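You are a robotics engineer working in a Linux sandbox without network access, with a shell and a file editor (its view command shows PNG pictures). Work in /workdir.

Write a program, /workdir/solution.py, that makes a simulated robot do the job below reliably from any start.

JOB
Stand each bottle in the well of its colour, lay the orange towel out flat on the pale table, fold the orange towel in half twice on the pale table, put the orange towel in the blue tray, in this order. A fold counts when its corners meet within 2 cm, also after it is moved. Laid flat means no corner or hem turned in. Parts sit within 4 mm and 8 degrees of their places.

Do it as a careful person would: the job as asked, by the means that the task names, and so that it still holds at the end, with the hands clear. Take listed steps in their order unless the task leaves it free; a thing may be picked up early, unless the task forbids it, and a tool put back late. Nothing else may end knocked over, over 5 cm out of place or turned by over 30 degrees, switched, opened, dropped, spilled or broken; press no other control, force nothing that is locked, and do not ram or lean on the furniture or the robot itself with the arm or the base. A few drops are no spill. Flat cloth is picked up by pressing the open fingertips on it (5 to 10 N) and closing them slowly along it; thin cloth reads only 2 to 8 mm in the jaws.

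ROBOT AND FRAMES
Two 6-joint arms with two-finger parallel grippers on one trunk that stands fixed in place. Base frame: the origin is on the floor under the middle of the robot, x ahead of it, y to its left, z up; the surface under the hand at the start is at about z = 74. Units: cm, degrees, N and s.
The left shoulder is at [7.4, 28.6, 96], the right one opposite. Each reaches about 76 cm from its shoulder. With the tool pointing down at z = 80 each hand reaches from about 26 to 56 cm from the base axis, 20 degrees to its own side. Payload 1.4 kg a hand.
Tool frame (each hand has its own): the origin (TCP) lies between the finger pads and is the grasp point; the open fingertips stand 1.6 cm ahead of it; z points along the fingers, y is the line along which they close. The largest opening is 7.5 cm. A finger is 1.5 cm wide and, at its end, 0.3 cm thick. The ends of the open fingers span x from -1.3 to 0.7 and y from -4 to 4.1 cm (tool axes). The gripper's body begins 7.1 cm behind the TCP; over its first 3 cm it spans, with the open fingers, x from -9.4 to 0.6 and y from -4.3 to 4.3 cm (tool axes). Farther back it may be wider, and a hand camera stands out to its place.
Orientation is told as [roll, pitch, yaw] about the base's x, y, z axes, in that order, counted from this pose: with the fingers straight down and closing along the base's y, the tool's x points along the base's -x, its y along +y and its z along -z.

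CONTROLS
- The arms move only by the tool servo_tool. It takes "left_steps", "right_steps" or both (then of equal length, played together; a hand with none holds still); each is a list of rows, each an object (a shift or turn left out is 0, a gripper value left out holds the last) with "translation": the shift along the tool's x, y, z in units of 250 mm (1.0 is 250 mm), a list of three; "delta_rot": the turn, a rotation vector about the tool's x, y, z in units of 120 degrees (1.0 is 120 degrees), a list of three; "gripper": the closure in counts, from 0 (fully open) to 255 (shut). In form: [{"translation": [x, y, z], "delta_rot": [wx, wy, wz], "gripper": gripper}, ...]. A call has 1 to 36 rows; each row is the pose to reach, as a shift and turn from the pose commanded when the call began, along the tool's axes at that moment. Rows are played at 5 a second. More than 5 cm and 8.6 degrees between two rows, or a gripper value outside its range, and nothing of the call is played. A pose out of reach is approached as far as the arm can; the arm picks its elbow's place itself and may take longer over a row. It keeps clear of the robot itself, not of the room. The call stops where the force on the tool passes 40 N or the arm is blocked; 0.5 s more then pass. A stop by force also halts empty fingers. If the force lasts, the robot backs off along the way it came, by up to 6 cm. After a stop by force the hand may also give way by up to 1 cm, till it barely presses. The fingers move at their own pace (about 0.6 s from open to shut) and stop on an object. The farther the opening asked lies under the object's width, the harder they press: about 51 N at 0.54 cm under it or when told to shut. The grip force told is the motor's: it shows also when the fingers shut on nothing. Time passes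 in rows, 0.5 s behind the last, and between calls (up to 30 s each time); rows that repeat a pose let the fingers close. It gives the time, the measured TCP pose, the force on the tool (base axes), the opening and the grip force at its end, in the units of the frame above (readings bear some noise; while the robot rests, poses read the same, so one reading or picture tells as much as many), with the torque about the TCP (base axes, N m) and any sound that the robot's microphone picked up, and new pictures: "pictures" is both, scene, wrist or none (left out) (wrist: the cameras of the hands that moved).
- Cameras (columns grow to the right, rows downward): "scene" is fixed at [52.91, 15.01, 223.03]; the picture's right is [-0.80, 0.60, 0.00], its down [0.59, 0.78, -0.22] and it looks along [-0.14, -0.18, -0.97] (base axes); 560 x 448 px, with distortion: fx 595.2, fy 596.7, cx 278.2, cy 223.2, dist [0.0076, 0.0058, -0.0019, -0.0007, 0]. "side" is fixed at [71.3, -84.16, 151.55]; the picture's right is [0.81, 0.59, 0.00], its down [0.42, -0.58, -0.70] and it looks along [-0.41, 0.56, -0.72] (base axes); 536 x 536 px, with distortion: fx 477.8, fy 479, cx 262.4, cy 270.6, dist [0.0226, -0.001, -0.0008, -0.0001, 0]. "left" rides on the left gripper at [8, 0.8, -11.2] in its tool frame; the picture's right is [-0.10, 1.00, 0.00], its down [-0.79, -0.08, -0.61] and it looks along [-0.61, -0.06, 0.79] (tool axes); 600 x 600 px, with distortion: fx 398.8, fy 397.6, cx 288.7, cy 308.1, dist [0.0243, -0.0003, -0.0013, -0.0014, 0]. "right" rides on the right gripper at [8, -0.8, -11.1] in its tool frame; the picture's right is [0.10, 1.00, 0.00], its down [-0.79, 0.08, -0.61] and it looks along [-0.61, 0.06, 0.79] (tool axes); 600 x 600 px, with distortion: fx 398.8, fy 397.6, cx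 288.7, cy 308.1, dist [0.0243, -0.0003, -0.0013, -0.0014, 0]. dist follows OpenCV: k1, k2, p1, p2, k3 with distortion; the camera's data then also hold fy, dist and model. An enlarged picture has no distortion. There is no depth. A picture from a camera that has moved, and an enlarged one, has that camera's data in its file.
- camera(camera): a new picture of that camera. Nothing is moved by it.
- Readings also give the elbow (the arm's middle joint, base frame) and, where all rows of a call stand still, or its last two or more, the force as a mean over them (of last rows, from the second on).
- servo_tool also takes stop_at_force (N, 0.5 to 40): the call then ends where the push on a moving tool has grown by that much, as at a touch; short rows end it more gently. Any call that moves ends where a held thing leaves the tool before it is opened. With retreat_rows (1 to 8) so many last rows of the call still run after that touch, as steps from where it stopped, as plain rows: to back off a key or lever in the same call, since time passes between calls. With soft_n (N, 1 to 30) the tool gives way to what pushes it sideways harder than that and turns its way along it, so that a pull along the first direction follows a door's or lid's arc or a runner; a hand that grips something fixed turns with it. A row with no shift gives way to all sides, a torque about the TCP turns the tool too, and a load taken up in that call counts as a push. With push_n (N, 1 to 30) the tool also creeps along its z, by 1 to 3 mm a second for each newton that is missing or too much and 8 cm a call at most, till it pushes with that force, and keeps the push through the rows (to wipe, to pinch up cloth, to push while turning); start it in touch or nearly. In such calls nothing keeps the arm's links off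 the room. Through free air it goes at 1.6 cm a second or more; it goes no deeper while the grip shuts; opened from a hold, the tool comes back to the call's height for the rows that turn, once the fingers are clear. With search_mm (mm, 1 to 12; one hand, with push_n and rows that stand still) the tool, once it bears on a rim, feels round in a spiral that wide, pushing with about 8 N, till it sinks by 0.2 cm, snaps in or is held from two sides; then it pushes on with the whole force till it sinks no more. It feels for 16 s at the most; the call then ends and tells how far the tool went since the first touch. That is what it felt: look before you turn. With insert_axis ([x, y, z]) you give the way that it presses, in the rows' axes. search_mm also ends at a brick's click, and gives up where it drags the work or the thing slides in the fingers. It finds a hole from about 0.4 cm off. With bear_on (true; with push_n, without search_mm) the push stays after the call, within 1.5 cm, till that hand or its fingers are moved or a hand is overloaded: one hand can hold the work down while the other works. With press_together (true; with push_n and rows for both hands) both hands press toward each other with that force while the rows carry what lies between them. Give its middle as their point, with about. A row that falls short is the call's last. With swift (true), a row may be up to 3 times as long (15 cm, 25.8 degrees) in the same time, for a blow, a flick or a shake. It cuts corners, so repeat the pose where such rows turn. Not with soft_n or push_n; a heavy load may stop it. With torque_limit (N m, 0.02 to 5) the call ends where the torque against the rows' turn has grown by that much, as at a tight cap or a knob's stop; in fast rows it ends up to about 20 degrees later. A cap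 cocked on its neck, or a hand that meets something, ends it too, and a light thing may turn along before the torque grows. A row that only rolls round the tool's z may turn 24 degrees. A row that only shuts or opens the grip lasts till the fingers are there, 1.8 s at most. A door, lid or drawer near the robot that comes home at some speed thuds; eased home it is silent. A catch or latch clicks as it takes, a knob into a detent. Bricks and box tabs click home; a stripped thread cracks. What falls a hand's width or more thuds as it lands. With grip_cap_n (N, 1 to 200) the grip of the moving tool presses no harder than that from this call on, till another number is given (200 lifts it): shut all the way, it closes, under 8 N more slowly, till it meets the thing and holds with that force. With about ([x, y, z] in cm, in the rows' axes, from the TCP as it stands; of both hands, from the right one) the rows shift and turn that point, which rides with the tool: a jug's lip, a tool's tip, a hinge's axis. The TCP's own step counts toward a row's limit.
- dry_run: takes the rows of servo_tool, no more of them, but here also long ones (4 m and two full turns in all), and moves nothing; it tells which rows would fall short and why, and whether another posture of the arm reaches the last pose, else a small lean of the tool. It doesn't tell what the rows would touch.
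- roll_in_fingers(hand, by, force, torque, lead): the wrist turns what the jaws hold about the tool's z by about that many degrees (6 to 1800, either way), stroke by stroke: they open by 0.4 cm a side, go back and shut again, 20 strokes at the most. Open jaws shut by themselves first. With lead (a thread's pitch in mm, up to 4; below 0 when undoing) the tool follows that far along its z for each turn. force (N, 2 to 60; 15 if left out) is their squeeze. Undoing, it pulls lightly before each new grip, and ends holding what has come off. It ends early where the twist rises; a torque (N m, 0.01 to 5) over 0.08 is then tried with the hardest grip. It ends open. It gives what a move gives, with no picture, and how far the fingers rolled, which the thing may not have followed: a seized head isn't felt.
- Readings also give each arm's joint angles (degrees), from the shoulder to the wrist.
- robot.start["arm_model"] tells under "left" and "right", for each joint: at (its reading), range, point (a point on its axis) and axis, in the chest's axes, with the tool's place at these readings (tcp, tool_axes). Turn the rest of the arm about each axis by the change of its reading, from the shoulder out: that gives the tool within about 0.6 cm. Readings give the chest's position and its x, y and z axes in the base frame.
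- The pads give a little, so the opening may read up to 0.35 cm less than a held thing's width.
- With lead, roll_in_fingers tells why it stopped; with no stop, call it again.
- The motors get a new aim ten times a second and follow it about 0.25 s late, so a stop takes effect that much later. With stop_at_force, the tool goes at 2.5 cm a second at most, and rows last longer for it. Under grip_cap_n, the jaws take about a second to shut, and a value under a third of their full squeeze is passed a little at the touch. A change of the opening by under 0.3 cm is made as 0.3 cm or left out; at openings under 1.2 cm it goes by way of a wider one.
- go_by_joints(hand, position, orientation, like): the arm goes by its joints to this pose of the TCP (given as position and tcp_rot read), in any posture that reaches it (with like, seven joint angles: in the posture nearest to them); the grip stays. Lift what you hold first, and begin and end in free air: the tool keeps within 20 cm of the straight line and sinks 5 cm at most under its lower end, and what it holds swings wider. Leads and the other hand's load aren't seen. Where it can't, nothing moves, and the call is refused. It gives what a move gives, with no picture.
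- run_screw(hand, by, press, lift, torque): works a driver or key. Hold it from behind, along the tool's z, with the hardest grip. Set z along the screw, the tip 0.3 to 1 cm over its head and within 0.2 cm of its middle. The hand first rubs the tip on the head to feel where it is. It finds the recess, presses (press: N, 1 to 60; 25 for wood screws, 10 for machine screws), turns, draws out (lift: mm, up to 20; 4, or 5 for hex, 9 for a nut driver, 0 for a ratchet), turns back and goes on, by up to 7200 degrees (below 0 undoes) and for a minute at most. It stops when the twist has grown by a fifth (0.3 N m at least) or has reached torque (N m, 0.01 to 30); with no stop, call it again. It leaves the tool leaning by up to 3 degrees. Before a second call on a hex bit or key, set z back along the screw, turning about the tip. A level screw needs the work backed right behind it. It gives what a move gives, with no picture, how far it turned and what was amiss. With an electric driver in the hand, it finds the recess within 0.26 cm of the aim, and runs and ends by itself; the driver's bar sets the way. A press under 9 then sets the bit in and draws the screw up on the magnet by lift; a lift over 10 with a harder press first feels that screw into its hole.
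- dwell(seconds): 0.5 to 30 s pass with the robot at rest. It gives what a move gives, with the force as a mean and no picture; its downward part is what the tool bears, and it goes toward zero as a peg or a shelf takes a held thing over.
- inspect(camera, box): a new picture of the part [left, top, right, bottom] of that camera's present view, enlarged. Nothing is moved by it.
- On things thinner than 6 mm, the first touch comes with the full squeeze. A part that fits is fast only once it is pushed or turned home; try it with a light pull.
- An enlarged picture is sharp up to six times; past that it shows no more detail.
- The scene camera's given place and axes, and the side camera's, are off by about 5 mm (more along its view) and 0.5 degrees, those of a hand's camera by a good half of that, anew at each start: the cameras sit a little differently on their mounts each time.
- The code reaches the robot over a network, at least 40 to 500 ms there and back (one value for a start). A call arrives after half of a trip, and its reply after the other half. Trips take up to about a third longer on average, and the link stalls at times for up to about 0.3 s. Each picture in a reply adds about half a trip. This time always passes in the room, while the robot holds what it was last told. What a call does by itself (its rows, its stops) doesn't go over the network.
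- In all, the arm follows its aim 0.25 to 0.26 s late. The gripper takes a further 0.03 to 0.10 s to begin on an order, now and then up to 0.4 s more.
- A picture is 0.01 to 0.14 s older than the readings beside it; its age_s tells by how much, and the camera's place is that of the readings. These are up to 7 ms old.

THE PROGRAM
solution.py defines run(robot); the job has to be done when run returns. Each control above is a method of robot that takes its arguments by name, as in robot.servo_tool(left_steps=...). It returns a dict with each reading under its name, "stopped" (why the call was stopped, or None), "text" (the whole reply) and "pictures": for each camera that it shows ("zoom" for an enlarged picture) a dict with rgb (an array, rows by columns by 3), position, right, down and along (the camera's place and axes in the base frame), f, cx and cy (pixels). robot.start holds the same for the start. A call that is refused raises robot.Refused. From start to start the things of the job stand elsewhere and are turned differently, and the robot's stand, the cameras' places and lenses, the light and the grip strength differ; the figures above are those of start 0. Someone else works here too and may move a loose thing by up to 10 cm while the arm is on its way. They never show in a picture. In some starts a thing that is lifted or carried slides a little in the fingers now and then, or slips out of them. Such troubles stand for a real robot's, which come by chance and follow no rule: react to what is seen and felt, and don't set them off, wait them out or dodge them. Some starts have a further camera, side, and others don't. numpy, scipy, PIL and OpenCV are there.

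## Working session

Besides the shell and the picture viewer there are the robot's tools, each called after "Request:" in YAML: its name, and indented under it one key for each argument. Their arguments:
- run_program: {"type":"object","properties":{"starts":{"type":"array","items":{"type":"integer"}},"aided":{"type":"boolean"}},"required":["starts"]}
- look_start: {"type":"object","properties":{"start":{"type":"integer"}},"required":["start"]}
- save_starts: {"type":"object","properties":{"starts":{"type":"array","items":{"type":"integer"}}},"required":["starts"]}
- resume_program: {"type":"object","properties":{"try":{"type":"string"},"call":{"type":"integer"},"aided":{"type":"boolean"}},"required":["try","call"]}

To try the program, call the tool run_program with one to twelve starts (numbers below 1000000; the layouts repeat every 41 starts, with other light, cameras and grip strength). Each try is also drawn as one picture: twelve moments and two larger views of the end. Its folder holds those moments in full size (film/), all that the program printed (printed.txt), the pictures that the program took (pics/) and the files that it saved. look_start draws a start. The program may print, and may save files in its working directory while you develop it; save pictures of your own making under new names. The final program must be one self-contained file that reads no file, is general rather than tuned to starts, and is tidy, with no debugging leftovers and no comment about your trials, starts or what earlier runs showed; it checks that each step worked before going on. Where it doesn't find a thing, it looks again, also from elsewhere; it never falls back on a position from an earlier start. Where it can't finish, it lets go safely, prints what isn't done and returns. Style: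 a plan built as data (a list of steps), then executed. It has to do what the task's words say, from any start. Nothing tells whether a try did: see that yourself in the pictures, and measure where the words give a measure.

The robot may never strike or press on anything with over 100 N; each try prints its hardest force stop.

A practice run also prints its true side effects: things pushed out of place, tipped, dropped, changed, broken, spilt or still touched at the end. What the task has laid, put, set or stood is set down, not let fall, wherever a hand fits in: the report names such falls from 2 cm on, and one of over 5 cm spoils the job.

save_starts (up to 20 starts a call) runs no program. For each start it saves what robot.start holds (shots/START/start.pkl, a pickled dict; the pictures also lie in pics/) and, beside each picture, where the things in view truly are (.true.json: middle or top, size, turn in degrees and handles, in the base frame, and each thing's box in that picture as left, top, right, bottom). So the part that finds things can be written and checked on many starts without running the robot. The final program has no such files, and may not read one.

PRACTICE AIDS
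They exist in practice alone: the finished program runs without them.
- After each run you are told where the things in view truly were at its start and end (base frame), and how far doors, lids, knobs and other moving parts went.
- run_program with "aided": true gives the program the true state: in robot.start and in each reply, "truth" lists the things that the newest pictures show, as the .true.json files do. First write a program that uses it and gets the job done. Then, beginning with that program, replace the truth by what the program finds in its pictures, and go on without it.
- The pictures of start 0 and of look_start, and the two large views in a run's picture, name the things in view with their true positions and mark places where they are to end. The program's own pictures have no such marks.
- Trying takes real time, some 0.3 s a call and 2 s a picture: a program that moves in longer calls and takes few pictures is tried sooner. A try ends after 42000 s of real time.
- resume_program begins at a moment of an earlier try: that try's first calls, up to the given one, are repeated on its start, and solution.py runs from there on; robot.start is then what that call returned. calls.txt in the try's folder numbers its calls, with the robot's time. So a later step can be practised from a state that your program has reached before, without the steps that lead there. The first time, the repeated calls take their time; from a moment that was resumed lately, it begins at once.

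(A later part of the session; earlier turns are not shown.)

```bash
cd /workdir && python3 dev/f9.py 067 v | awk '/^067/{p=($1~/start(1|3|4|5|7|10)$/)} p' | grep -v "pat" | cut -c1-130 | grep -v "^ *$" | head -130
```

```text
067_start1  {'peel': 15, 'bite': 2.0, 'high': 9, 'tilt': 10}
    half  a12 0.7 b12 0.5 | a34 0.7 b34(unfolded) -0.8
          [141 275s] [ 55.0 -25.2   0.3] raw [ 0.5 -0.7  0.6] [-24.2  -0.4   6.2] [-23.9   0.2   2.6]  STEP fold the towel in
          [144 279s] [ 55.0 -25.2   0.3] raw [ 0.5 -0.7  0.6] [-17.3   0.5  11.3] [-17.9   1.0   7.8] 
          [149 284s] [ 56.0 -25.2   0.3] raw [ 0.6 -0.7  0.6] [-4.6  0.2  6.0] [-5.2  0.6  2.5] 
    [155 296s] [ 0.7  0.6  0.6] [ 0.4  0.9  1.8] [-0.8 -1.4  2.2]  12 0.9 34 2.6 23 0.4 14 1.6 |1.0 2.5 sides [ 21.9  15.2  22.4  
          [162 308s] [ 56.1 -25.3   0.3] raw [ 0.6 -0.6  0.6] [ 0.9 -0.4  1.7] [-1.4  0.7  2.3]  STEP put the towel in 
          [168 318s] [ 50.4 -25.7   0.3] raw [ 0.7  0.5  0.6] [ 0.6  0.8  1.7] [-0.9 -1.3  2.2] 
          [170 320s] [ 50.9 -31.6   0.3] raw [ 0.7  0.6  0.5] [ 0.6  1.0  1.5] [-0.8 -1.4  1.8] 
          [172 322s] [ 50.9 -35.7   1.0] raw [ 0.8  0.5  0.5] [ 0.8  1.3  1.8] [-0.7 -0.9  4.9] 
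          [174 325s] [ 52.1 -42.9   0.7] raw [ 0.3  0.8  0.6] [ 0.5  0.9  1.8] [-0.7 -1.9  2.2] 
    [179 332s] [ 0.3  0.8  0.6] [ 0.5  0.9  1.8] [-0.7 -1.9  2.1]  12 0.9 34 3.0 23 0.2 14 2.0 |1.0 2.8 sides [ 13.6  20.6  15.4  
    [191 350s] [ 0.4  0.7  0.6] [ 0.5  0.8  1.8] [-0.7 -1.9  2.1]  12 0.8 34 3.0 23 0.1 14 2.0 |0.9 2.8 sides [ 13.9  20.5  15.4  
    [202 368s] [ 0.3  0.7  0.6] [ 0.4  0.7  1.7] [-0.5 -2.0  2.2]  12 0.7 34 2.8 23 0.1 14 2.0 |0.8 2.7 sides [ 13.8  20.6  15.6  
    [212 384s] [ 0.3  0.7  0.6] [ 0.4  0.7  1.7] [-0.5 -1.9  2.2]  12 0.8 34 2.7 23 0.1 14 2.0 |0.8 2.7 sides [ 13.8  20.8  15.6  
067_start10  {'peel': 20, 'bite': 3.0, 'high': 9, 'tilt': 10}
    half  a12 0.9 b12 0.3 | a34 0.7 b34(unfolded) -0.3
          [157 301s] [ 55.2 -23.3   0.3] raw [ 0.3 -0.8  0.5] [-24.8  -0.6   3.8] [-24.7   0.2   2.8]  STEP fold the towel in
          [160 306s] [ 55.2 -23.3   0.3] raw [ 0.2 -0.8  0.6] [-18.9   0.0   8.8] [-19.1   0.7   8.0] 
          [165 311s] [ 55.9 -23.1   0.3] raw [ 0.3 -0.8  0.6] [-4.8 -0.4  3.5] [-5.0  0.2  2.6] 
    [171 322s] [ 0.8  0.3  0.5] [ 0.4  0.2  2.5] [-0.1 -1.5  1.9]  12 0.9 34 1.8 23 0.4 14 1.5 |0.4 2.0 sides [ 21.7  15.0  22.4  
          [177 333s] [ 56.4 -23.4   0.3] raw [ 0.3 -0.8  0.5] [ 0.1 -0.5  2.4] [-1.7  0.1  2.0]  STEP put the towel in 
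          [181 342s] [ 54.2 -30.1   0.3] raw [ 0.8  0.0  0.5] [ 0.6 -0.1  2.1] [-0.6 -1.9  1.7] 
          [183 344s] [ 54.5 -34.5   0.3] raw [ 0.8  0.3  0.5] [ 0.7  0.3  1.5] [-0.7 -1.5  2.5] 
          [185 346s] [ 54.5 -37.4   2.7] raw [ 1.1  0.2  1.0] [ 1.1 -1.2  3.8] [ 0.0 -3.0  3.1] 
          [187 349s] [ 55.7 -45.5   0.7] raw [ 1.0  0.1  0.5] [ 1.5 -1.4  2.1] [ 0.4 -3.4  2.1] 
    [192 355s] [ 0.9  0.2  0.5] [ 1.5 -1.3  2.1] [ 0.5 -3.3  2.0]  12 0.9 34 2.3 23 1.6 14 3.3 |2.0 3.5 sides [ 13.7  19.8  15.7  
    [203 371s] [ 0.9  0.1  0.7] [ 1.7 -1.0  2.1] [ 0.7 -3.1  2.0]  12 0.9 34 2.3 23 1.3 14 3.1 |1.9 3.1 sides [ 13.6  20.2  15.2  
067_start3  {'peel': 20, 'bite': 2.0, 'high': 9, 'tilt': 10}
    half  a12 1.2 b12 0.3 | a34 0.8 b34(unfolded) -0.1
          [142 272s] [ 53.4 -29.2   0.3] raw [ 0.3 -1.1  0.5] [-25.2   2.4   6.0] [-24.8   3.1   2.4]  STEP fold the towel in
          [145 278s] [ 53.4 -29.2   0.3] raw [ 0.2 -1.1  0.5] [-18.6   2.0  11.6] [-19.1   2.8   8.0] 
          [150 282s] [ 53.5 -29.2   0.4] raw [ 0.2 -1.1  0.5] [-3.8  0.2  6.2] [-4.4  0.9  2.7] 
    [156 293s] [ 1.0  0.4  0.6] [ 0.5  1.3  1.6] [-0.3 -0.8  2.2]  12 1.0 34 2.3 23 1.1 14 0.9 |1.4 1.7 sides [ 22.0  15.6  22.4  
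          [162 305s] [ 53.5 -29.0   0.3] raw [ 0.3 -1.0  0.6] [ 1.4 -0.6  1.6] [-0.8  0.2  2.2]  STEP put the towel in 
          [166 314s] [ 64.8 -35.9   0.3] raw [ 1.1 -0.3  0.5] [ 1.3  0.9  1.5] [-0.4 -1.0  1.7] 
          [168 316s] [ 63.8 -42.6   0.3] raw [ 1.1 -0.3  0.5] [ 1.3  0.9  1.4] [-0.5 -1.0  1.8] 
          [170 318s] [ 63.0 -45.2   2.4] raw [ 0.9 -0.3  0.6] [ 1.0  0.5  1.6] [-0.5 -2.0  3.6] 
          [172 321s] [ 61.0 -53.0   0.7] raw [ 0.9  0.1  0.6] [ 0.9  1.2  1.6] [-0.5 -1.4  2.0] 
    [177 327s] [ 0.8  0.5  0.6] [ 0.3  1.5  1.6] [ 0.1 -1.5  2.0]  12 0.9 34 3.0 23 1.1 14 1.5 |1.5 2.1 sides [ 13.7  21.8  14.9  
067_start4  {'peel': 23, 'bite': 2.0, 'high': 9, 'tilt': 10}
    half  a12 -1.0 b12 0.5 | a34 0.3 b34(unfolded) -0.8
          [223 410s] [ 56.3 -23.3   0.3] raw [ 0.5  1.0  0.9] [-25.3   0.0   6.0] [-25.0   0.2   2.6]  STEP fold the towel in
          [226 415s] [ 56.5 -23.6   0.3] raw [ 0.5  0.8  1.0] [-18.9   0.7  11.5] [-19.5   0.9   8.1] 
          [231 419s] [ 56.9 -23.8   0.3] raw [ 0.5  0.8  1.1] [-3.4  0.3  6.4] [-4.0  0.4  3.0] 
    [237 431s] [-0.8  0.5  0.5] [-0.5  2.0  1.1] [-0.3 -0.5  2.4]  12 0.9 34 2.5 23 1.5 14 0.6 |2.1 1.1 sides [ 22.4  15.8  22.0  
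          [244 442s] [ 56.9 -23.9   0.3] raw [ 0.5  0.8  0.5] [ 2.0  0.5  1.1] [-0.5  0.2  2.4]  STEP put the towel in 
          [248 451s] [ 55.1 -32.0   0.3] raw [-0.6  0.7  0.5] [ 0.1  2.1  1.2] [-0.3 -0.2  2.0] 
          [250 453s] [ 54.2 -38.5   0.3] raw [-0.5  0.8  0.4] [ 0.2  2.1  1.1] [-0.2 -0.1  1.7] 
          [252 454s] [ 51.9 -44.2   4.9] raw [-0.8  0.1  0.8] [-0.4  0.8  2.5] [-0.4 -1.5  2.1] 
          [254 457s] [ 51.0 -48.8   0.7] raw [-0.4  0.7  0.5] [ 0.3  1.7  1.2] [ 0.1 -0.6  2.2] 
    [259 463s] [-0.4  0.6  0.5] [ 0.1  1.7  1.2] [ 0.2 -0.6  2.2]  12 0.8 34 2.3 23 1.2 14 0.6 |1.7 1.4 sides [ 14.0  21.1  15.7  
    [273 482s] [-0.5  0.6  0.5] [ 0.1  1.8  1.2] [ 0.2 -0.6  2.2]  12 0.8 34 2.3 23 1.3 14 0.6 |1.8 1.4 sides [ 13.9  21.3  15.5  
    [286 502s] [-0.5  0.6  0.5] [ 0.1  1.8  1.2] [ 0.2 -0.6  2.2]  12 0.8 34 2.3 23 1.3 14 0.6 |1.8 1.4 sides [ 13.5  21.4  15.7  
    [298 520s] [-0.4  0.4  0.4] [-0.2  1.4  0.8] [ 0.5 -0.8  2.2]  12 0.5 34 2.3 23 1.1 14 0.9 |1.4 1.4 sides [ 13.4  21.9  15.4  
067_start5  {'peel': 23, 'bite': 2.5, 'high': 7.3, 'tilt': 10}
    half  a12 0.2 b12 0.0 | a34 0.4 b34(unfolded) -0.3
          [153 317s] [ 56.9 -26.9   0.6] raw [ 0.1 -0.1  0.6] [-24.3  -2.0   3.4] [-24.3  -1.5   2.6]  STEP fold the towel in
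          [156 324s] [ 57.0 -26.9   0.7] raw [ 0.0 -0.1  0.5] [-18.2  -0.9   8.5] [-18.5  -0.4   7.5] 
          [161 329s] [ 57.5 -26.8   0.7] raw [ 0.1 -0.1  0.6] [-5.8  0.0  3.1] [-5.9  0.5  2.0] 
    [167 342s] [ 0.1  0.1  0.6] [ 0.2 -0.2  2.3] [-0.7 -1.7  1.9]  12 0.1 34 1.7 23 0.3 14 1.8 |0.3 2.0 sides [ 21.8  14.8  21.9  
          [174 356s] [ 58.1 -27.2   0.5] raw [ 0.1 -0.2  0.6] [-0.2 -0.3  2.3] [-1.7  0.6  1.9]  STEP put the towel in 
          [178 365s] [ 53.4 -25.2   0.5] raw [ 0.2  0.0  0.5] [ 0.3 -0.2  2.2] [-1.0 -1.5  1.8] 
          [180 367s] [ 53.4 -30.1   0.4] raw [ 0.2  0.1  0.5] [ 0.3  0.3  1.9] [-1.0 -1.4  1.9] 
          [182 369s] [ 53.1 -34.2   3.6] raw [ 0.4 -0.1  0.7] [ 1.0 -0.3  2.0] [-0.4 -3.0  2.5] 
          [184 372s] [ 54.0 -42.5   0.8] raw [ 0.3  0.2  0.6] [ 0.9  0.2  2.1] [-0.4 -2.4  2.2] 
    [189 379s] [ 0.3  0.2  0.6] [ 0.9  0.3  2.0] [-0.1 -2.3  2.1]  12 0.4 34 2.8 23 0.6 14 2.3 |0.9 2.6 sides [ 13.8  20.4  15.6  
    [200 397s] [ 0.2  0.1  0.6] [ 0.7  0.1  1.9] [ 0.2 -2.3  2.1]  12 0.2 34 2.5 23 0.5 14 2.3 |0.7 2.5 sides [ 13.8  20.8  15.1  
    [210 415s] [ 0.1  0.1  0.6] [ 0.5  0.1  1.9] [ 0.2 -2.3  2.1]  12 0.1 34 2.5 23 0.4 14 2.3 |0.5 2.5 sides [ 13.8  20.6  15.2  
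    [220 432s] [ 0.2  0.2  0.6] [ 0.5  0.0  1.9] [ 0.3 -2.3  2.1]  12 0.2 34 2.4 23 0.4 14 2.3 |0.5 2.5 sides [ 13.9  20.8  14.4  
    [229 450s] [ 0.2  0.1  0.6] [ 0.5  0.0  1.9] [ 0.2 -2.4  2.1]  12 0.2 34 2.5 23 0.3 14 2.5 |0.5 2.5 sides [ 13.9  21.8  13.8  
067_start7  {'peel': 23, 'bite': 2.5, 'high': 7.3, 'tilt': 10}
    half  a12 0.5 b12 0.3 | a34 0.4 b34(unfolded) -0.6
          [139 274s] [ 54.5 -23.2   0.3] raw [ 0.4 -0.4  1.1] [-24.9  -0.2   6.1] [-24.6   0.2   2.6]  STEP fold the towel in
          [142 280s] [ 54.6 -23.3   0.3] raw [ 0.3 -0.4  1.2] [-18.6   0.3  11.2] [-19.2   0.6   7.8] 
          [147 285s] [ 55.7 -22.9   0.3] raw [ 0.3 -0.4  1.3] [-5.7  0.1  5.9] [-5.5  0.4  2.4] 
    [153 296s] [ 0.4  0.3  0.9] [ 0.0  0.5  1.6] [-0.3 -1.6  2.2]  12 0.5 34 2.1 23 0.4 14 1.6 |0.5 2.0 sides [ 21.8  15.1  22.1  
          [160 309s] [ 56.2 -23.0   0.3] raw [ 0.3 -0.4  0.8] [ 0.5 -0.1  1.7] [-2.0  0.6  2.2]  STEP put the towel in 
          [164 317s] [ 50.3 -23.4   0.3] raw [ 0.5  0.2  0.9] [-0.1  0.5  1.7] [-1.6 -2.2  2.0] 
          [166 319s] [ 50.5 -28.9   0.3] raw [ 0.5  0.2  0.8] [-0.2  0.4  1.6] [-1.8 -2.2  1.8] 
          [168 321s] [ 50.0 -33.2   0.7] raw [ 0.6  0.6  1.1] [-0.2  0.6  2.9] [-1.8 -2.3  5.8] 
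          [170 324s] [ 50.8 -40.6   0.7] raw [ 0.4  0.2  0.9] [-0.3 -0.3  1.8] [-1.7 -3.3  2.3] 
    [175 341s] [ 0.4  0.2  0.9] [-0.3 -0.2  1.8] [-1.3 -3.3  2.1]  12 0.4 34 3.2 23 0.8 14 3.5 |0.4 3.9 sides [ 15.0  20.3  16.1  
    [187 358s] [ 0.2 -0.1  1.0] [-0.4 -0.3  1.7] [-1.2 -3.2  2.2]  12 0.2 34 3.1 23 0.6 14 3.4 |0.4 3.5 sides [ 15.1  20.5  15.4  
    [198 375s] [ 0.2 -0.2  1.1] [-0.3 -0.3  1.7] [-1.0 -3.2  2.2]  12 0.2 34 3.0 23 0.5 14 3.4 |0.4 3.3 sides [ 15.2  20.5  15.3  
```

```bash
cd /workdir && ls runs/067_start1 runs/067_start3 runs/067_start5 runs/067_start7 | grep side | tr '\n' ' '; cat dev/s2.py
```

```text
d048_side.jpg d058_side.jpg d066_side.jpg d110_side.jpg d112_side.jpg d114_side.jpg d116_side.jpg d144_side.jpg d149_side.jpg d168_side.jpg d170_side.jpg d172_side.jpg d174_side.jpg d048_side.jpg d058_side.jpg d066_side.jpg d111_side.jpg d113_side.jpg d115_side.jpg d117_side.jpg d145_side.jpg d150_side.jpg d166_side.jpg d168_side.jpg d170_side.jpg d172_side.jpg d058_side.jpg d068_side.jpg d076_side.jpg d122_side.jpg d124_side.jpg d126_side.jpg d128_side.jpg d156_side.jpg d161_side.jpg d178_side.jpg d180_side.jpg d182_side.jpg d184_side.jpg d047_side.jpg d057_side.jpg d065_side.jpg d108_side.jpg d110_side.jpg d112_side.jpg d114_side.jpg d142_side.jpg d147_side.jpg d164_side.jpg d166_side.jpg d168_side.jpg d170_side.jpg #!/usr/bin/env python3
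# s2.py cols size run:first:last ... [-- names]
import sys;sys.path.insert(0,'/workdir/dev')
from s import *
a=sys.argv[3:];names=a[a.index('--')+1:] if '--' in a else [];a=a[:a.index('--')] if '--' in a else a
I=[(r.split('start')[1]+':%d%s'%(n,k[0]),im) for r,f,l in (x.split(':') for x in a) for n,im,k in items(r,int(f),int(l),names)]
montage([i[1] for i in I],int(sys.argv[1]),'/workdir/viz/a.jpg',[i[0] for i in I],int(sys.argv[2]));print(len(I))
```

```bash
cd /workdir && python3 dev/s2.py 6 320 067_start1:139:179 067_start3:140:177 -- side right
```

```text
20
```

View /workdir/viz/a.jpg

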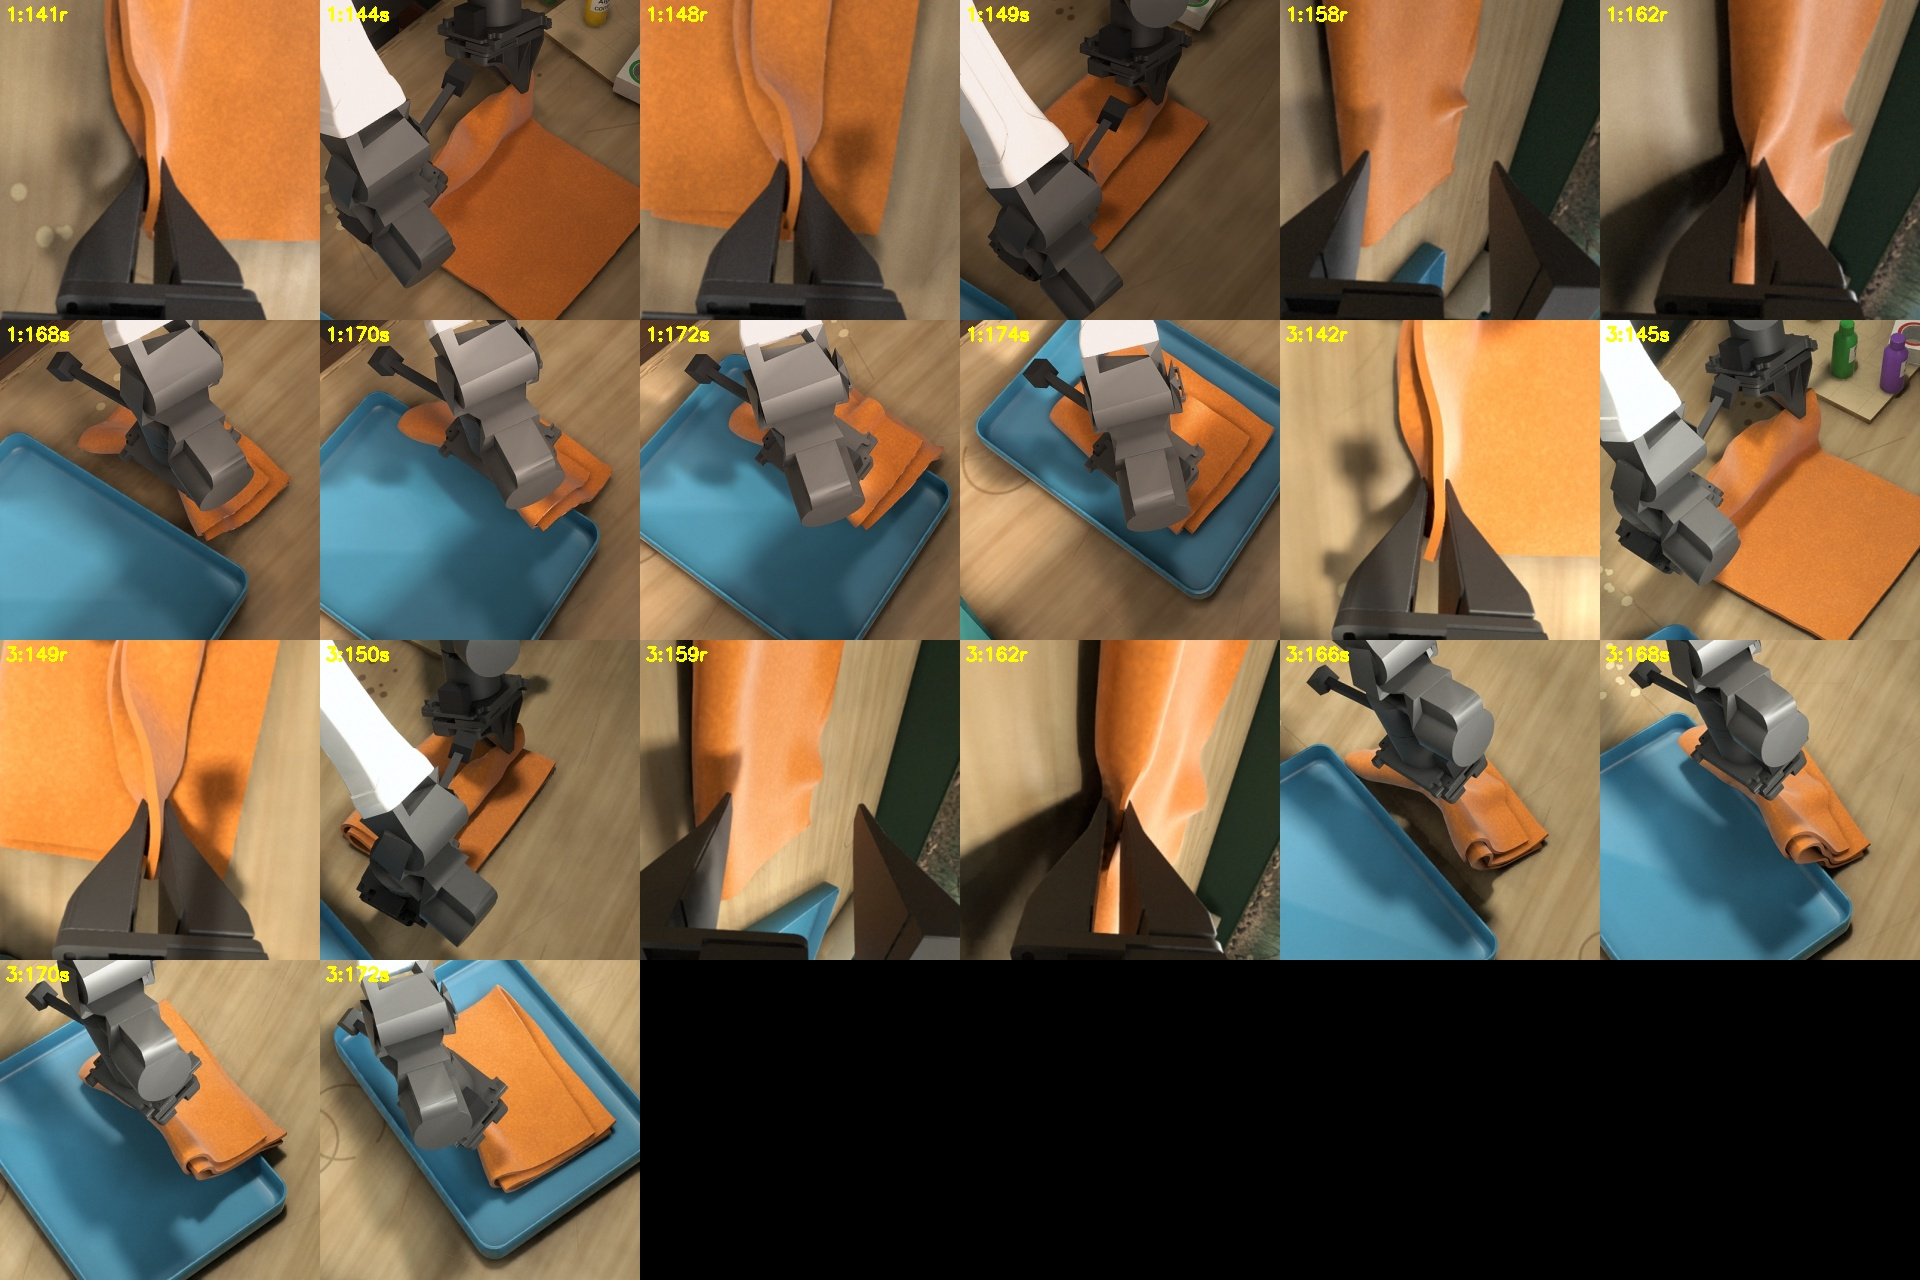

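```bash
cd /workdir && python3 dev/s2.py 6 320 067_start1:155:155 067_start10:171:171 067_start11:156:156 067_start2:169:169 067_start3:156:156 067_start4:237:237 067_start5:167:167 067_start7:153:153 067_start9:186:186 067_start13:150:170 -- scene right; grep -n "TROUBLE\|MISHAP\|BARRED" runs/067_*/log.txt | cut -c1-170
```

```text
13
runs/067_start10/log.txt:67:[48 85s] MISHAP the left hand holds no cloth
runs/067_start10/log.txt:365:[206 379s] TROUBLE pat the arms are in each other's way
runs/067_start2/log.txt:126:[76 137s] TROUBLE the towel's corners are out of reach
runs/067_start2/log.txt:382:[219 348s] TROUBLE pat the arms are in each other's way
runs/067_start3/log.txt:325:[178 327s] TROUBLE pat no pat
runs/067_start4/log.txt:142:[87 165s] BARRED out of reach
runs/067_start4/log.txt:176:[117 217s] BARRED out of reach
runs/067_start7/log.txt:353:[201 383s] TROUBLE pat the arms are in each other's way
runs/067_start9/log.txt:344:[194 386s] TROUBLE the right hand holds no cloth
```

View /workdir/viz/a.jpg

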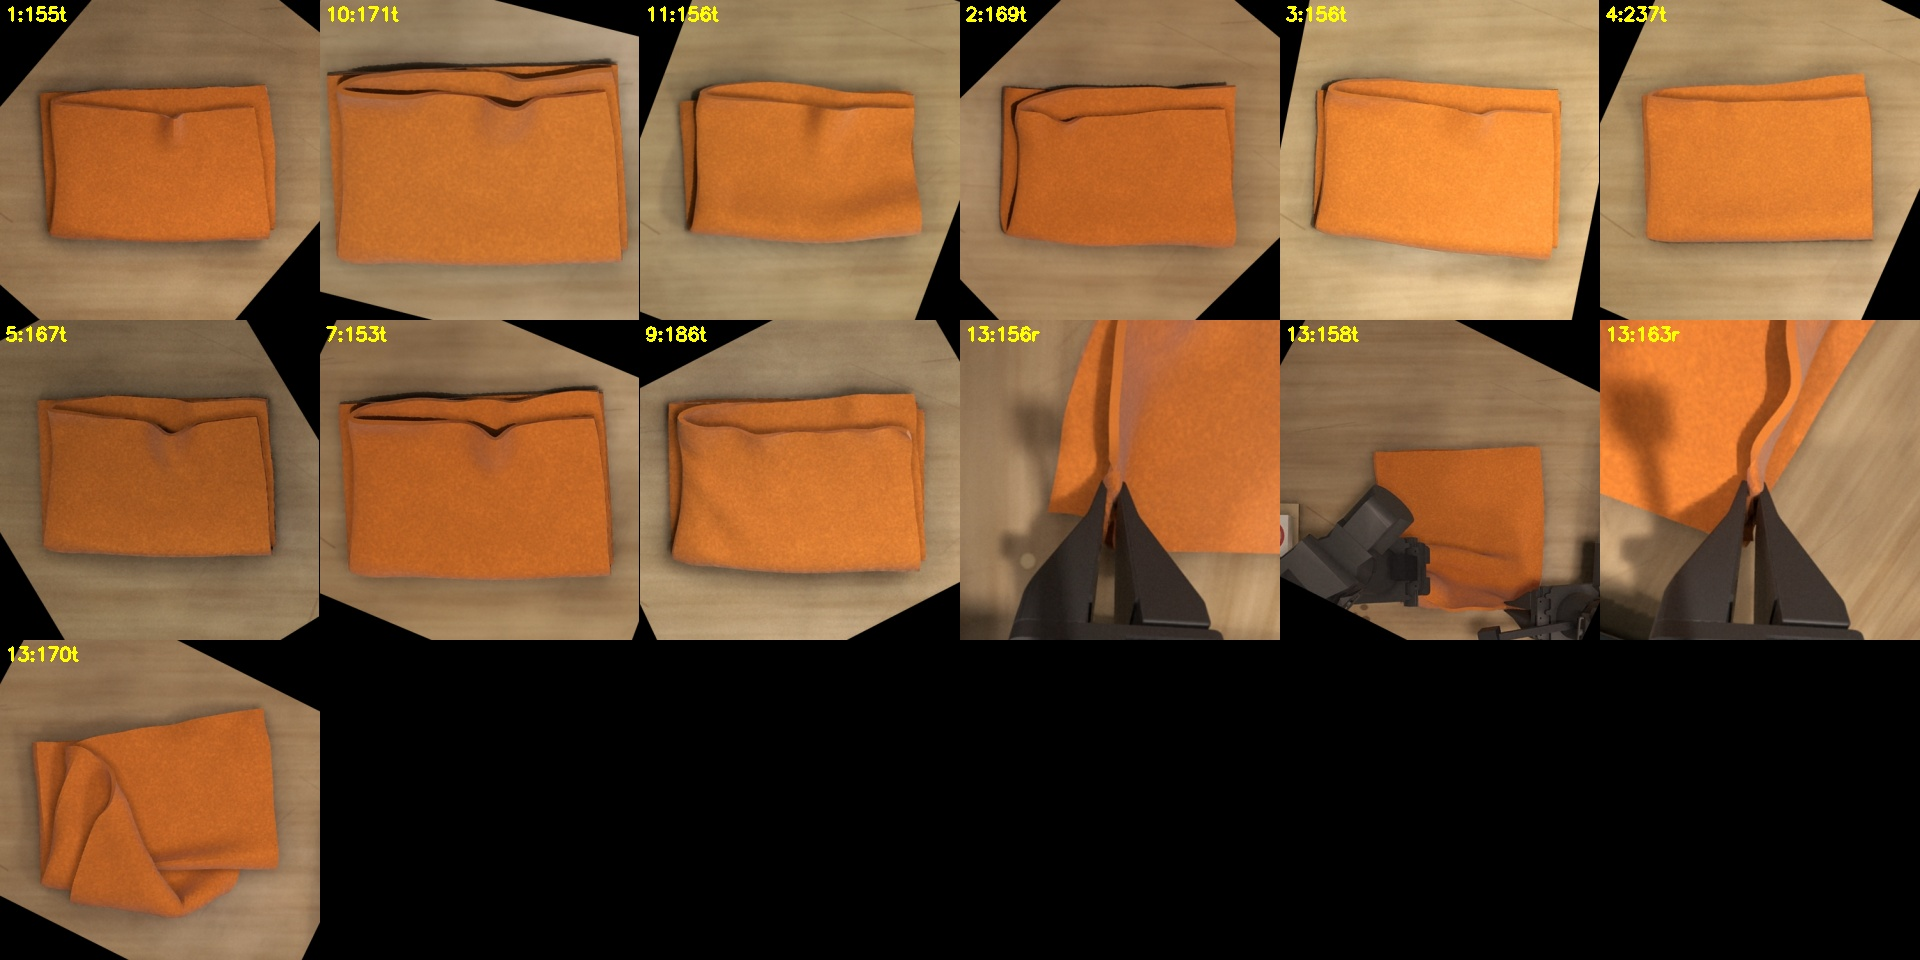

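```bash
cd /workdir && for s in 13 1 10 5; do echo == $s; awk '/STEP fold the towel in half again/{p=1} p&&/mv|layers|take corners/{print} /layers/{if(p)exit}' runs/067_start$s/log.txt | cut -c1-200 | tail -9; done; sed -n 175,254p src/p1_base.py
```

```text
== 13
[147 267s]    mv r tip [ 27.59 -20.16  80.21] err [-0.07  0.02  0.19] 0.53 F [0.4 0.4 1.9] w 6.66   
[150 269s]    mv l tip [27.51 -4.11 75.21] err [0.09 0.09 0.14] 0.37 F [-0.8  3.7  8.8] w 6.69   
[150 269s]    mv r tip [ 27.54 -20.04  75.24] err [-0.12  0.14  0.21] 0.48 F [-0.6 -0.7  2. ] w 6.66   
[151 273s]    mv l tip [31.   -5.1  75.28] err [ 0.26 -0.9   0.58] 2.4 F [-2.6  0.6  6.7] w 0.99 {'push_n': 6, 'insert_axis': [0.4967859278382937, -0.11320321376790672, 0.8604584675011707]}  
[152 274s]    mv r tip [ 27.5  -19.95  75.03] err [-3.51  0.18  0.37] 0.58 F [-0.4 -0.6  1.7] w 6.66 {'push_n': 6, 'insert_axis': [-0.40412208123248855, -0.11320321376790672, 0.9076730555948763]} stop
[153 280s]    mv r tip [ 27.89 -19.23  74.73] err [ 0.35  0.64 -0.34] 3.7 F [-0.7 -3.1 10.8] w 0.63 {'push_n': 6, 'insert_axis': [-0.40412208123248855, -0.11320321376790672, 0.9076730555948763]}  ['st
[154 281s]    mv l tip [31.26 -5.45 78.97] err [ 0.1   0.09 -0.04] 2.45 F [ 1.8 -0.3 -3.3] w 0.9   ['stops so far: 1, the hardest at 40 N']
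[154 281s]    mv r tip [ 27.65 -19.78  77.48] err [-0.23 -0.49 -0.74] 1.12 F [ 0.4  0.1 -1.3] w 0.63   ['stops so far: 1, the hardest at 40 N']
[156 281s] layers [0.9, 0.63] [array([ 4.97, -4.64,  1.55]), array([1.48, 3.9 , 0.73])]
== 1
[133 263s]    mv l tip [27.68 -7.53 79.82] err [ 0.04  0.2  -0.15] 0.5 F [-0.5 -0.1  0.5] w 6.7   
[133 263s]    mv r tip [ 28.19 -23.69  80.07] err [ 0.03 -0.04  0.  ] 0.48 F [-0.1 -1.   1.3] w 6.73   
[136 265s]    mv l tip [27.73 -7.55 75.01] err [0.1  0.18 0.04] 0.37 F [-0.8  0.8 10.4] w 6.68   
[136 265s]    mv r tip [ 28.05 -23.62  75.11] err [-0.1   0.03  0.04] 0.16 F [-0.6  0.9  1.9] w 6.73   
[137 269s]    mv l tip [30.94 -7.85 75.05] err [-0.   -0.22  0.45] 0.92 F [-4.9  3.1 14.2] w 0.97 {'push_n': 6, 'insert_axis': [0.30703058853671816, -0.11320321376790672, 0.9449429877486865]}  
[138 273s]    mv r tip [ 31.1  -22.28  74.78] err [-0.41  1.15  0.04] 4.73 F [-3.  -0.6 10.3] w 0.61 {'push_n': 6, 'insert_axis': [-0.4967859278382937, -0.11320321376790672, 0.8604584675011707]}  
[139 275s]    mv l tip [31.13 -7.59 77.84] err [ 0.17  0.26 -0.72] 0.64 F [ 1.3 -2.2 -1.2] w 0.81   
[139 275s]    mv r tip [ 31.45 -23.24  77.12] err [ 0.31 -0.84 -1.11] 0.91 F [ 0.   0.1 -2.4] w 0.6   
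[141 275s] layers [0.81, 0.6] [array([ 4.57, -3.48,  1.06]), array([4.24, 4.2 , 0.78])]
== 10
[149 289s]    mv l tip [27.2  -4.91 80.08] err [0.08 0.1  0.12] 0.33 F [ 0.3 -1.2  1.7] w 6.73   
[149 289s]    mv r tip [ 27.54 -20.87  80.29] err [-0.24  0.09  0.22] 0.34 F [-0.4 -0.4  1.1] w 6.7   
[152 291s]    mv l tip [27.33 -4.89 74.92] err [ 0.2   0.12 -0.04] 0.37 F [-0.9  0.1  1.8] w 6.73   
[152 291s]    mv r tip [ 27.58 -20.71  75.19] err [-0.21  0.25  0.12] 0.31 F [ 0.3 -0.4  1.3] w 6.7   
[153 295s]    mv l tip [31.01 -5.72 74.94] err [ 0.54 -0.81  0.35] 2.16 F [-1.2 -0.4  8.1] w 0.84 {'push_n': 6, 'insert_axis': [0.3070305885367181, -0.11320321376790672, 0.9449429877486865]}  
[154 300s]    mv r tip [ 30.6  -19.51  74.52] err [-0.48  1.19 -0.21] 4.61 F [-0.1 -1.1  6.6] w 0.9 {'push_n': 6, 'insert_axis': [-0.4967859278382937, -0.11320321376790672, 0.8604584675011707]}  
[155 301s]    mv l tip [30.59 -4.98 77.66] err [-0.42  0.7  -0.76] 0.27 F [ 0.8 -1.  -1.7] w 0.81   
[155 301s]    mv r tip [ 31.03 -20.39  77.08] err [ 0.37 -0.78 -0.88] 1.2 F [ 0.9  0.  -0.7] w 0.81   
[157 301s] layers [0.81, 0.81] [array([ 5.15, -4.11,  0.94]), array([4.13, 4.26, 0.52])]
== 5
[145 305s]    mv l tip [ 27.79 -11.52  80.16] err [-0.03 -0.    0.09] 0.37 F [ 0.9 -0.1  1.5] w 6.76   
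[145 305s]    mv r tip [ 29.34 -27.24  80.07] err [-0.02  0.15  0.05] 0.37 F [-0.1  0.5  1.6] w 6.68   
[148 308s]    mv l tip [ 27.7  -11.46  75.26] err [-0.12  0.05  0.19] 0.47 F [-0.7  2.7  7.6] w 6.76   
[148 308s]    mv r tip [ 29.32 -27.14  75.12] err [-0.04  0.25  0.11] 0.37 F [-0.1 -0.6  1.4] w 6.68   
[149 312s]    mv l tip [ 31.26 -12.2   75.21] err [ 0.15 -0.97  0.44] 2.5 F [-3.8  2.5  8.9] w 0.8 {'push_n': 6, 'insert_axis': [0.4967859278382937, -0.11320321376790672, 0.8604584675011707]}  
[150 316s]    mv r tip [ 32.36 -25.73  74.66] err [-0.32  1.2   0.02] 4.34 F [-2.8  0.4  6.7] w 0.8 {'push_n': 6, 'insert_axis': [-0.40412208123248855, -0.11320321376790672, 0.9076730555948763]}  
[151 317s]    mv l tip [ 31.05 -11.32  77.93] err [-0.27  0.85 -0.78] 0.47 F [ 0.1  0.2 -1.7] w 0.8   
[151 317s]    mv r tip [ 32.63 -26.5   77.28] err [ 0.27 -0.71 -0.85] 1.52 F [-0.9  1.3 -0.9] w 0.8   
[153 317s] layers [0.8, 0.8] [array([ 4.65, -4.26,  1.23]), array([4.4 , 4.32, 0.66])]

def joint_slack(q):
    """Degrees left before the first joint comes to its end; below 0 is out of reach."""
    return np.minimum(np.minimum(q - JOINT_RANGE[:, 0], JOINT_RANGE[:, 1] - q).min(-1),
                      WRIST_OVER_ELBOW + q[..., 2] - q[..., 3])


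def joint_errors(q, errors):
    """True minus read joint angles: six zero offsets, and the sag of four joints."""
    lift, fore, pitch, tilt = np.radians(
        [q[..., 1], q[..., 1] + q[..., 2] - FOREARM_BEND, q[..., 1:4].sum(-1) - 180, q[..., 4]])
    lever = np.sin(fore) - 0.35 * np.sin(pitch)
    load = np.stack([0 * lift, (np.sin(lift) + lever) / 2, lever, -np.sin(pitch),
                     -np.sin(tilt) * np.cos(pitch), 0 * lift], -1)
    return errors[:6] + load * np.r_[0, errors[6:10], 0]


# Six joint offsets, four sags, and the shift and turn of the hand camera on its mount.
USUAL_ERRORS = np.r_[np.zeros(6), 0, 0.45, 0.55, 0.13, np.zeros(6)]
ERROR_SPREAD = np.r_[1.2, 0.7, 0.9, 2, 2, 2, [0.25] * 4, [0.22] * 3, [0.25] * 3]


class Arm:
    """One arm: converts between true poses and those that its motors read and are told."""

    def __init__(self, hand, reading):
        self.hand = hand
        self.errors = USUAL_ERRORS
        self.take(reading)
        self.told = self.read
        view = View.of(reading["pictures"][hand])
        self.mount = Pose(local(self.read, view.pose.p), self.read.R.T @ view.pose.R)
        self.camera = View(view.rgb, view.K, self.mount)

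    def take(self, reading):
        self.read = Pose(np.array(reading[self.hand + "_position"], float),
                         turn("xyz", reading[self.hand + "_tcp_rot"]) @ FINGERS_DOWN)
        self.opening = reading[self.hand + "_grip_width"]
        self.force = np.array(reading[self.hand + "_force"], float)

    def truly(self, pose, errors=None):
        q = inverse(self.hand, pose)
        return forward(self.hand, q + joint_errors(q, self.errors if errors is None else errors))

    def joints_for(self, pose):
        q = inverse(self.hand, pose)
        return q - joint_errors(q, self.errors)

    def slack(self, pose):
        return joint_slack(self.joints_for(pose))

    def command(self, pose):
        """The pose to tell the motors so that the tool truly comes to this one, or nearest."""
        q = self.joints_for(pose)
        bend = max(0, JOINT_RANGE[2, 0] - q[2], (q[3] - q[2] - WRIST_OVER_ELBOW) / 1.5)
        q[1:4] += [-bend / 2, bend, -bend / 2]
        return forward(self.hand, np.clip(q, *(JOINT_RANGE + [0.3, -0.3]).T))

    def camera_pose(self, read, errors):
        tool = self.truly(read, errors)
        return Pose(tool.p + tool.R @ (self.mount.p + errors[10:13]),
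                    tool.R @ turn_by(errors[13:16]) @ self.mount.R)

    @property
    def pose(self):
        return self.truly(self.read)

    @property
    def aim(self):
        return self.truly(self.told)

    @property
    def tip(self):
        return placed(self.pose, FINGERTIP)

    def between(self, a, b, fractions):
        """Poses on the way from a to b: straight where the joints allow it."""
        t = np.asarray(fractions)[:, None]
        line = a.p + t * (b.p - a.p)
        straight = Pose(line, a.R @ turn_by(t * turn_vector(a.R.T @ b.R)))
```

```bash
cd /workdir && python3 - <<'E'
import sys,re;sys.path.insert(0,'/workdir/dev')
from ed import *
sub('p7_cloth','''    if rig.move(ways, opening=widths, push_n=6, insert_axis=down.tolist()):
        rig.set_jaws(poses, 0.0, push_n=6, insert_axis=down.tolist())
''','''    pressing = {"push_n": 6, "insert_axis": down.tolist()}
    stopped = rig.move(ways, opening=widths, **pressing)
    if stopped and all(rig.arms[hand].opening > opening - 1 for hand in poses):
        stopped = rig.move(ways, opening=widths, loaded=True)
    if stopped:
        rig.set_jaws(poses, 0.0, **pressing)
''')
sub('p7_cloth','def pinch_cloth(rig, pinches, poses, together=False):','def pinch_cloth(rig, pinches, poses, together=False, lift=3.5):')
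sub('p7_cloth','Pose(rig.arms[hand].pose.p + 3.5 * UP, pose.R)','Pose(rig.arms[hand].pose.p + lift * UP, pose.R)')
sub('p8_towel','TUNE = dict(peel=20, bite=2.0, high=9, tilt=10)','TUNE = dict(ease=1, stretch=0.3, bite=2.0, high=12, aside=-0.5)')
sub('p8_towel','''    peel = TUNE["peel"]
    peeling = [(0.5 * peel - 3, 0.62 * peel), (peel - 3.5, peel), (0.5 * peel, 0.62 * peel)] if peel else []
    carry(rig, arc(held, (2, 6), *peeling, (6, 8.5)), obstacles, 0.03, speed=12)
''','''    carry(rig, arc(held, (2, 6), (6, 8.5)), obstacles, 0.03, speed=12)
''')
sub('p8_towel','pinned["right"]) + 0.3\n','pinned["right"]) + TUNE["stretch"]\n')
sub('p8_towel','''def quarter_towel(rig, room):''','''def ease_top_layer(rig, room, corners):
    hand, obstacles, kind = "right", room.obstacles(), TUNE["ease"]
    far = edge_between(*corners[[3, 2]])
    if kind == 1:
        pinch, pull = Pinch(corners[2] + far.R @ [-4.6, 4.6, 2 * LAYER], bearing(far.R[:, 0]) + 135, 4.2, 0), 1.6
    else:
        pinch, pull = Pinch(corners[1:3].mean(0) + far.R @ [2.1, 2.0, 2 * LAYER], bearing(far.R[:, 0]), 4.2, 0), 0
    cost, poses = plan_pinches(rig, {hand: pinch}, obstacles, 3)
    dbg("ease", cost, yaw_of(poses[hand].R), poses[hand].R[:, 2])  #dbg
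    if np.isinf(cost):
        raise Trouble("the towel's hem is out of reach")
    hover(rig, poses, obstacles, pinch.opening)
    confirm_towel(rig, room, hand, pinch.anchor + 0.8 * UP)
    descend(rig, hand, shifted(poses[hand], UP), 0.15)
    pinch_cloth(rig, {hand: pinch}, {hand: shifted(rig.arms[hand].aim, -UP)}, lift=1.2)
    dbg("eased", rig.arms[hand].opening, rig.arms[hand].tip); dbg_hold(rig, True)  #dbg
    aim = rig.arms[hand].aim
    if pull:
        rig.go(hand, shifted(aim, pull * far.R[:, 0]), speed=3)
        dbg("pulled", rig.arms[hand].tip); dbg_hold(rig)  #dbg
    if kind == 3:
        rig.go(hand, shifted(aim, -1.5 * UP), speed=5, loaded=True)
        widths = np.arange(1.2, 2.9, 0.4)
        rig.move({hand: [shifted(aim, -1.5 * UP - (w - 0.5) / 2 * far.R[:, 0]) for w in widths]}, opening=widths, loaded=True)
        rig.go(hand, shifted(rig.arms[hand].aim, 3 * UP), speed=8)
        if PICS: rig.hand_view(hand)  #dbg
    else:
        let_go(rig, {hand: -heading(pinch.inward)}, obstacles)
    towel = room.towel
    survey_towel(rig, room, 2 * LAYER)
    if kind > 1:
        room.towel = towel


def quarter_towel(rig, room):''')
sub('p8_towel','''    sheet, obstacles = fit_sheet(room.towel), room.obstacles()
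    near, width =''','''    ease_top_layer(rig, room, fit_sheet(room.towel).corners)
    sheet, obstacles = fit_sheet(room.towel), room.obstacles()
    near, width =''')
sub('p8_towel','[TUNE["bite"], -0.5, 5.8]','[TUNE["bite"], TUNE["aside"], 5.8]')
sub('p8_towel','[ahead - 5.8, -0.5, height]','[ahead - 5.8, TUNE["aside"], height]')
sub('p8_towel','towed(goal, 9, high - 0.5, 6)','towed(goal, 7.5, high, 6)')
sub('p8_towel','((3.5, 6.5, 6), (0, 2.6, 10))','((4, 0.6 * high, 6), (0, 2.6, 10))')
sub('p8_towel','HALF_LENGTH, HALF_WIDTH = (20.2, 23.8), (12.5, 16.5)','HALF_LENGTH, HALF_WIDTH = (20.0, 23.8), (11.5, 16.5)')
s=open('/workdir/dev/f9.py').read()
s=s.replace("            if m:\n","            if m and float(m[3].split()[1])>20 and float(m[3].split()[0])>20: print('    eased a12 %.1f b12 %.1f | a34 %.1f b34(unfolded) %.1f   moved'%(c[0,1]-c[1,1],c[1,0]-c[0,0],c[3,1]-c[2,1],c[3,0]-c[2,0]),*(c-c0));tag=''\n            elif m:\n").replace("c=c[order]\n","c=c0=c[order]\n")
open('/workdir/dev/f9.py','w').write(s)
E
echo 'PICS=True;CAP=300
def all_seated(room): return True' > src/tv.py
python3 dev/mkvar.py '[([1,10,2,13],dict(ease=1)),([3,9,11,6],dict(ease=2)),([4,12,5,7],dict(ease=3)),([1,3,4,13],dict(high=12)),([10,9,5,6],dict(high=12,aside=-3.5)),([2,11,12,7],dict(high=15)),([1,9,7,6],dict(stretch=0.3)),([10,11,4,13],dict(stretch=0.9)),([2,3,5,12],dict(stretch=1.4))]' && python3 dev/build.py tv var && ONLY=fold2,put dev/w.sh | grep -v '!!' | grep -v '\[\]'
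```

```text
12
2667 lines
```

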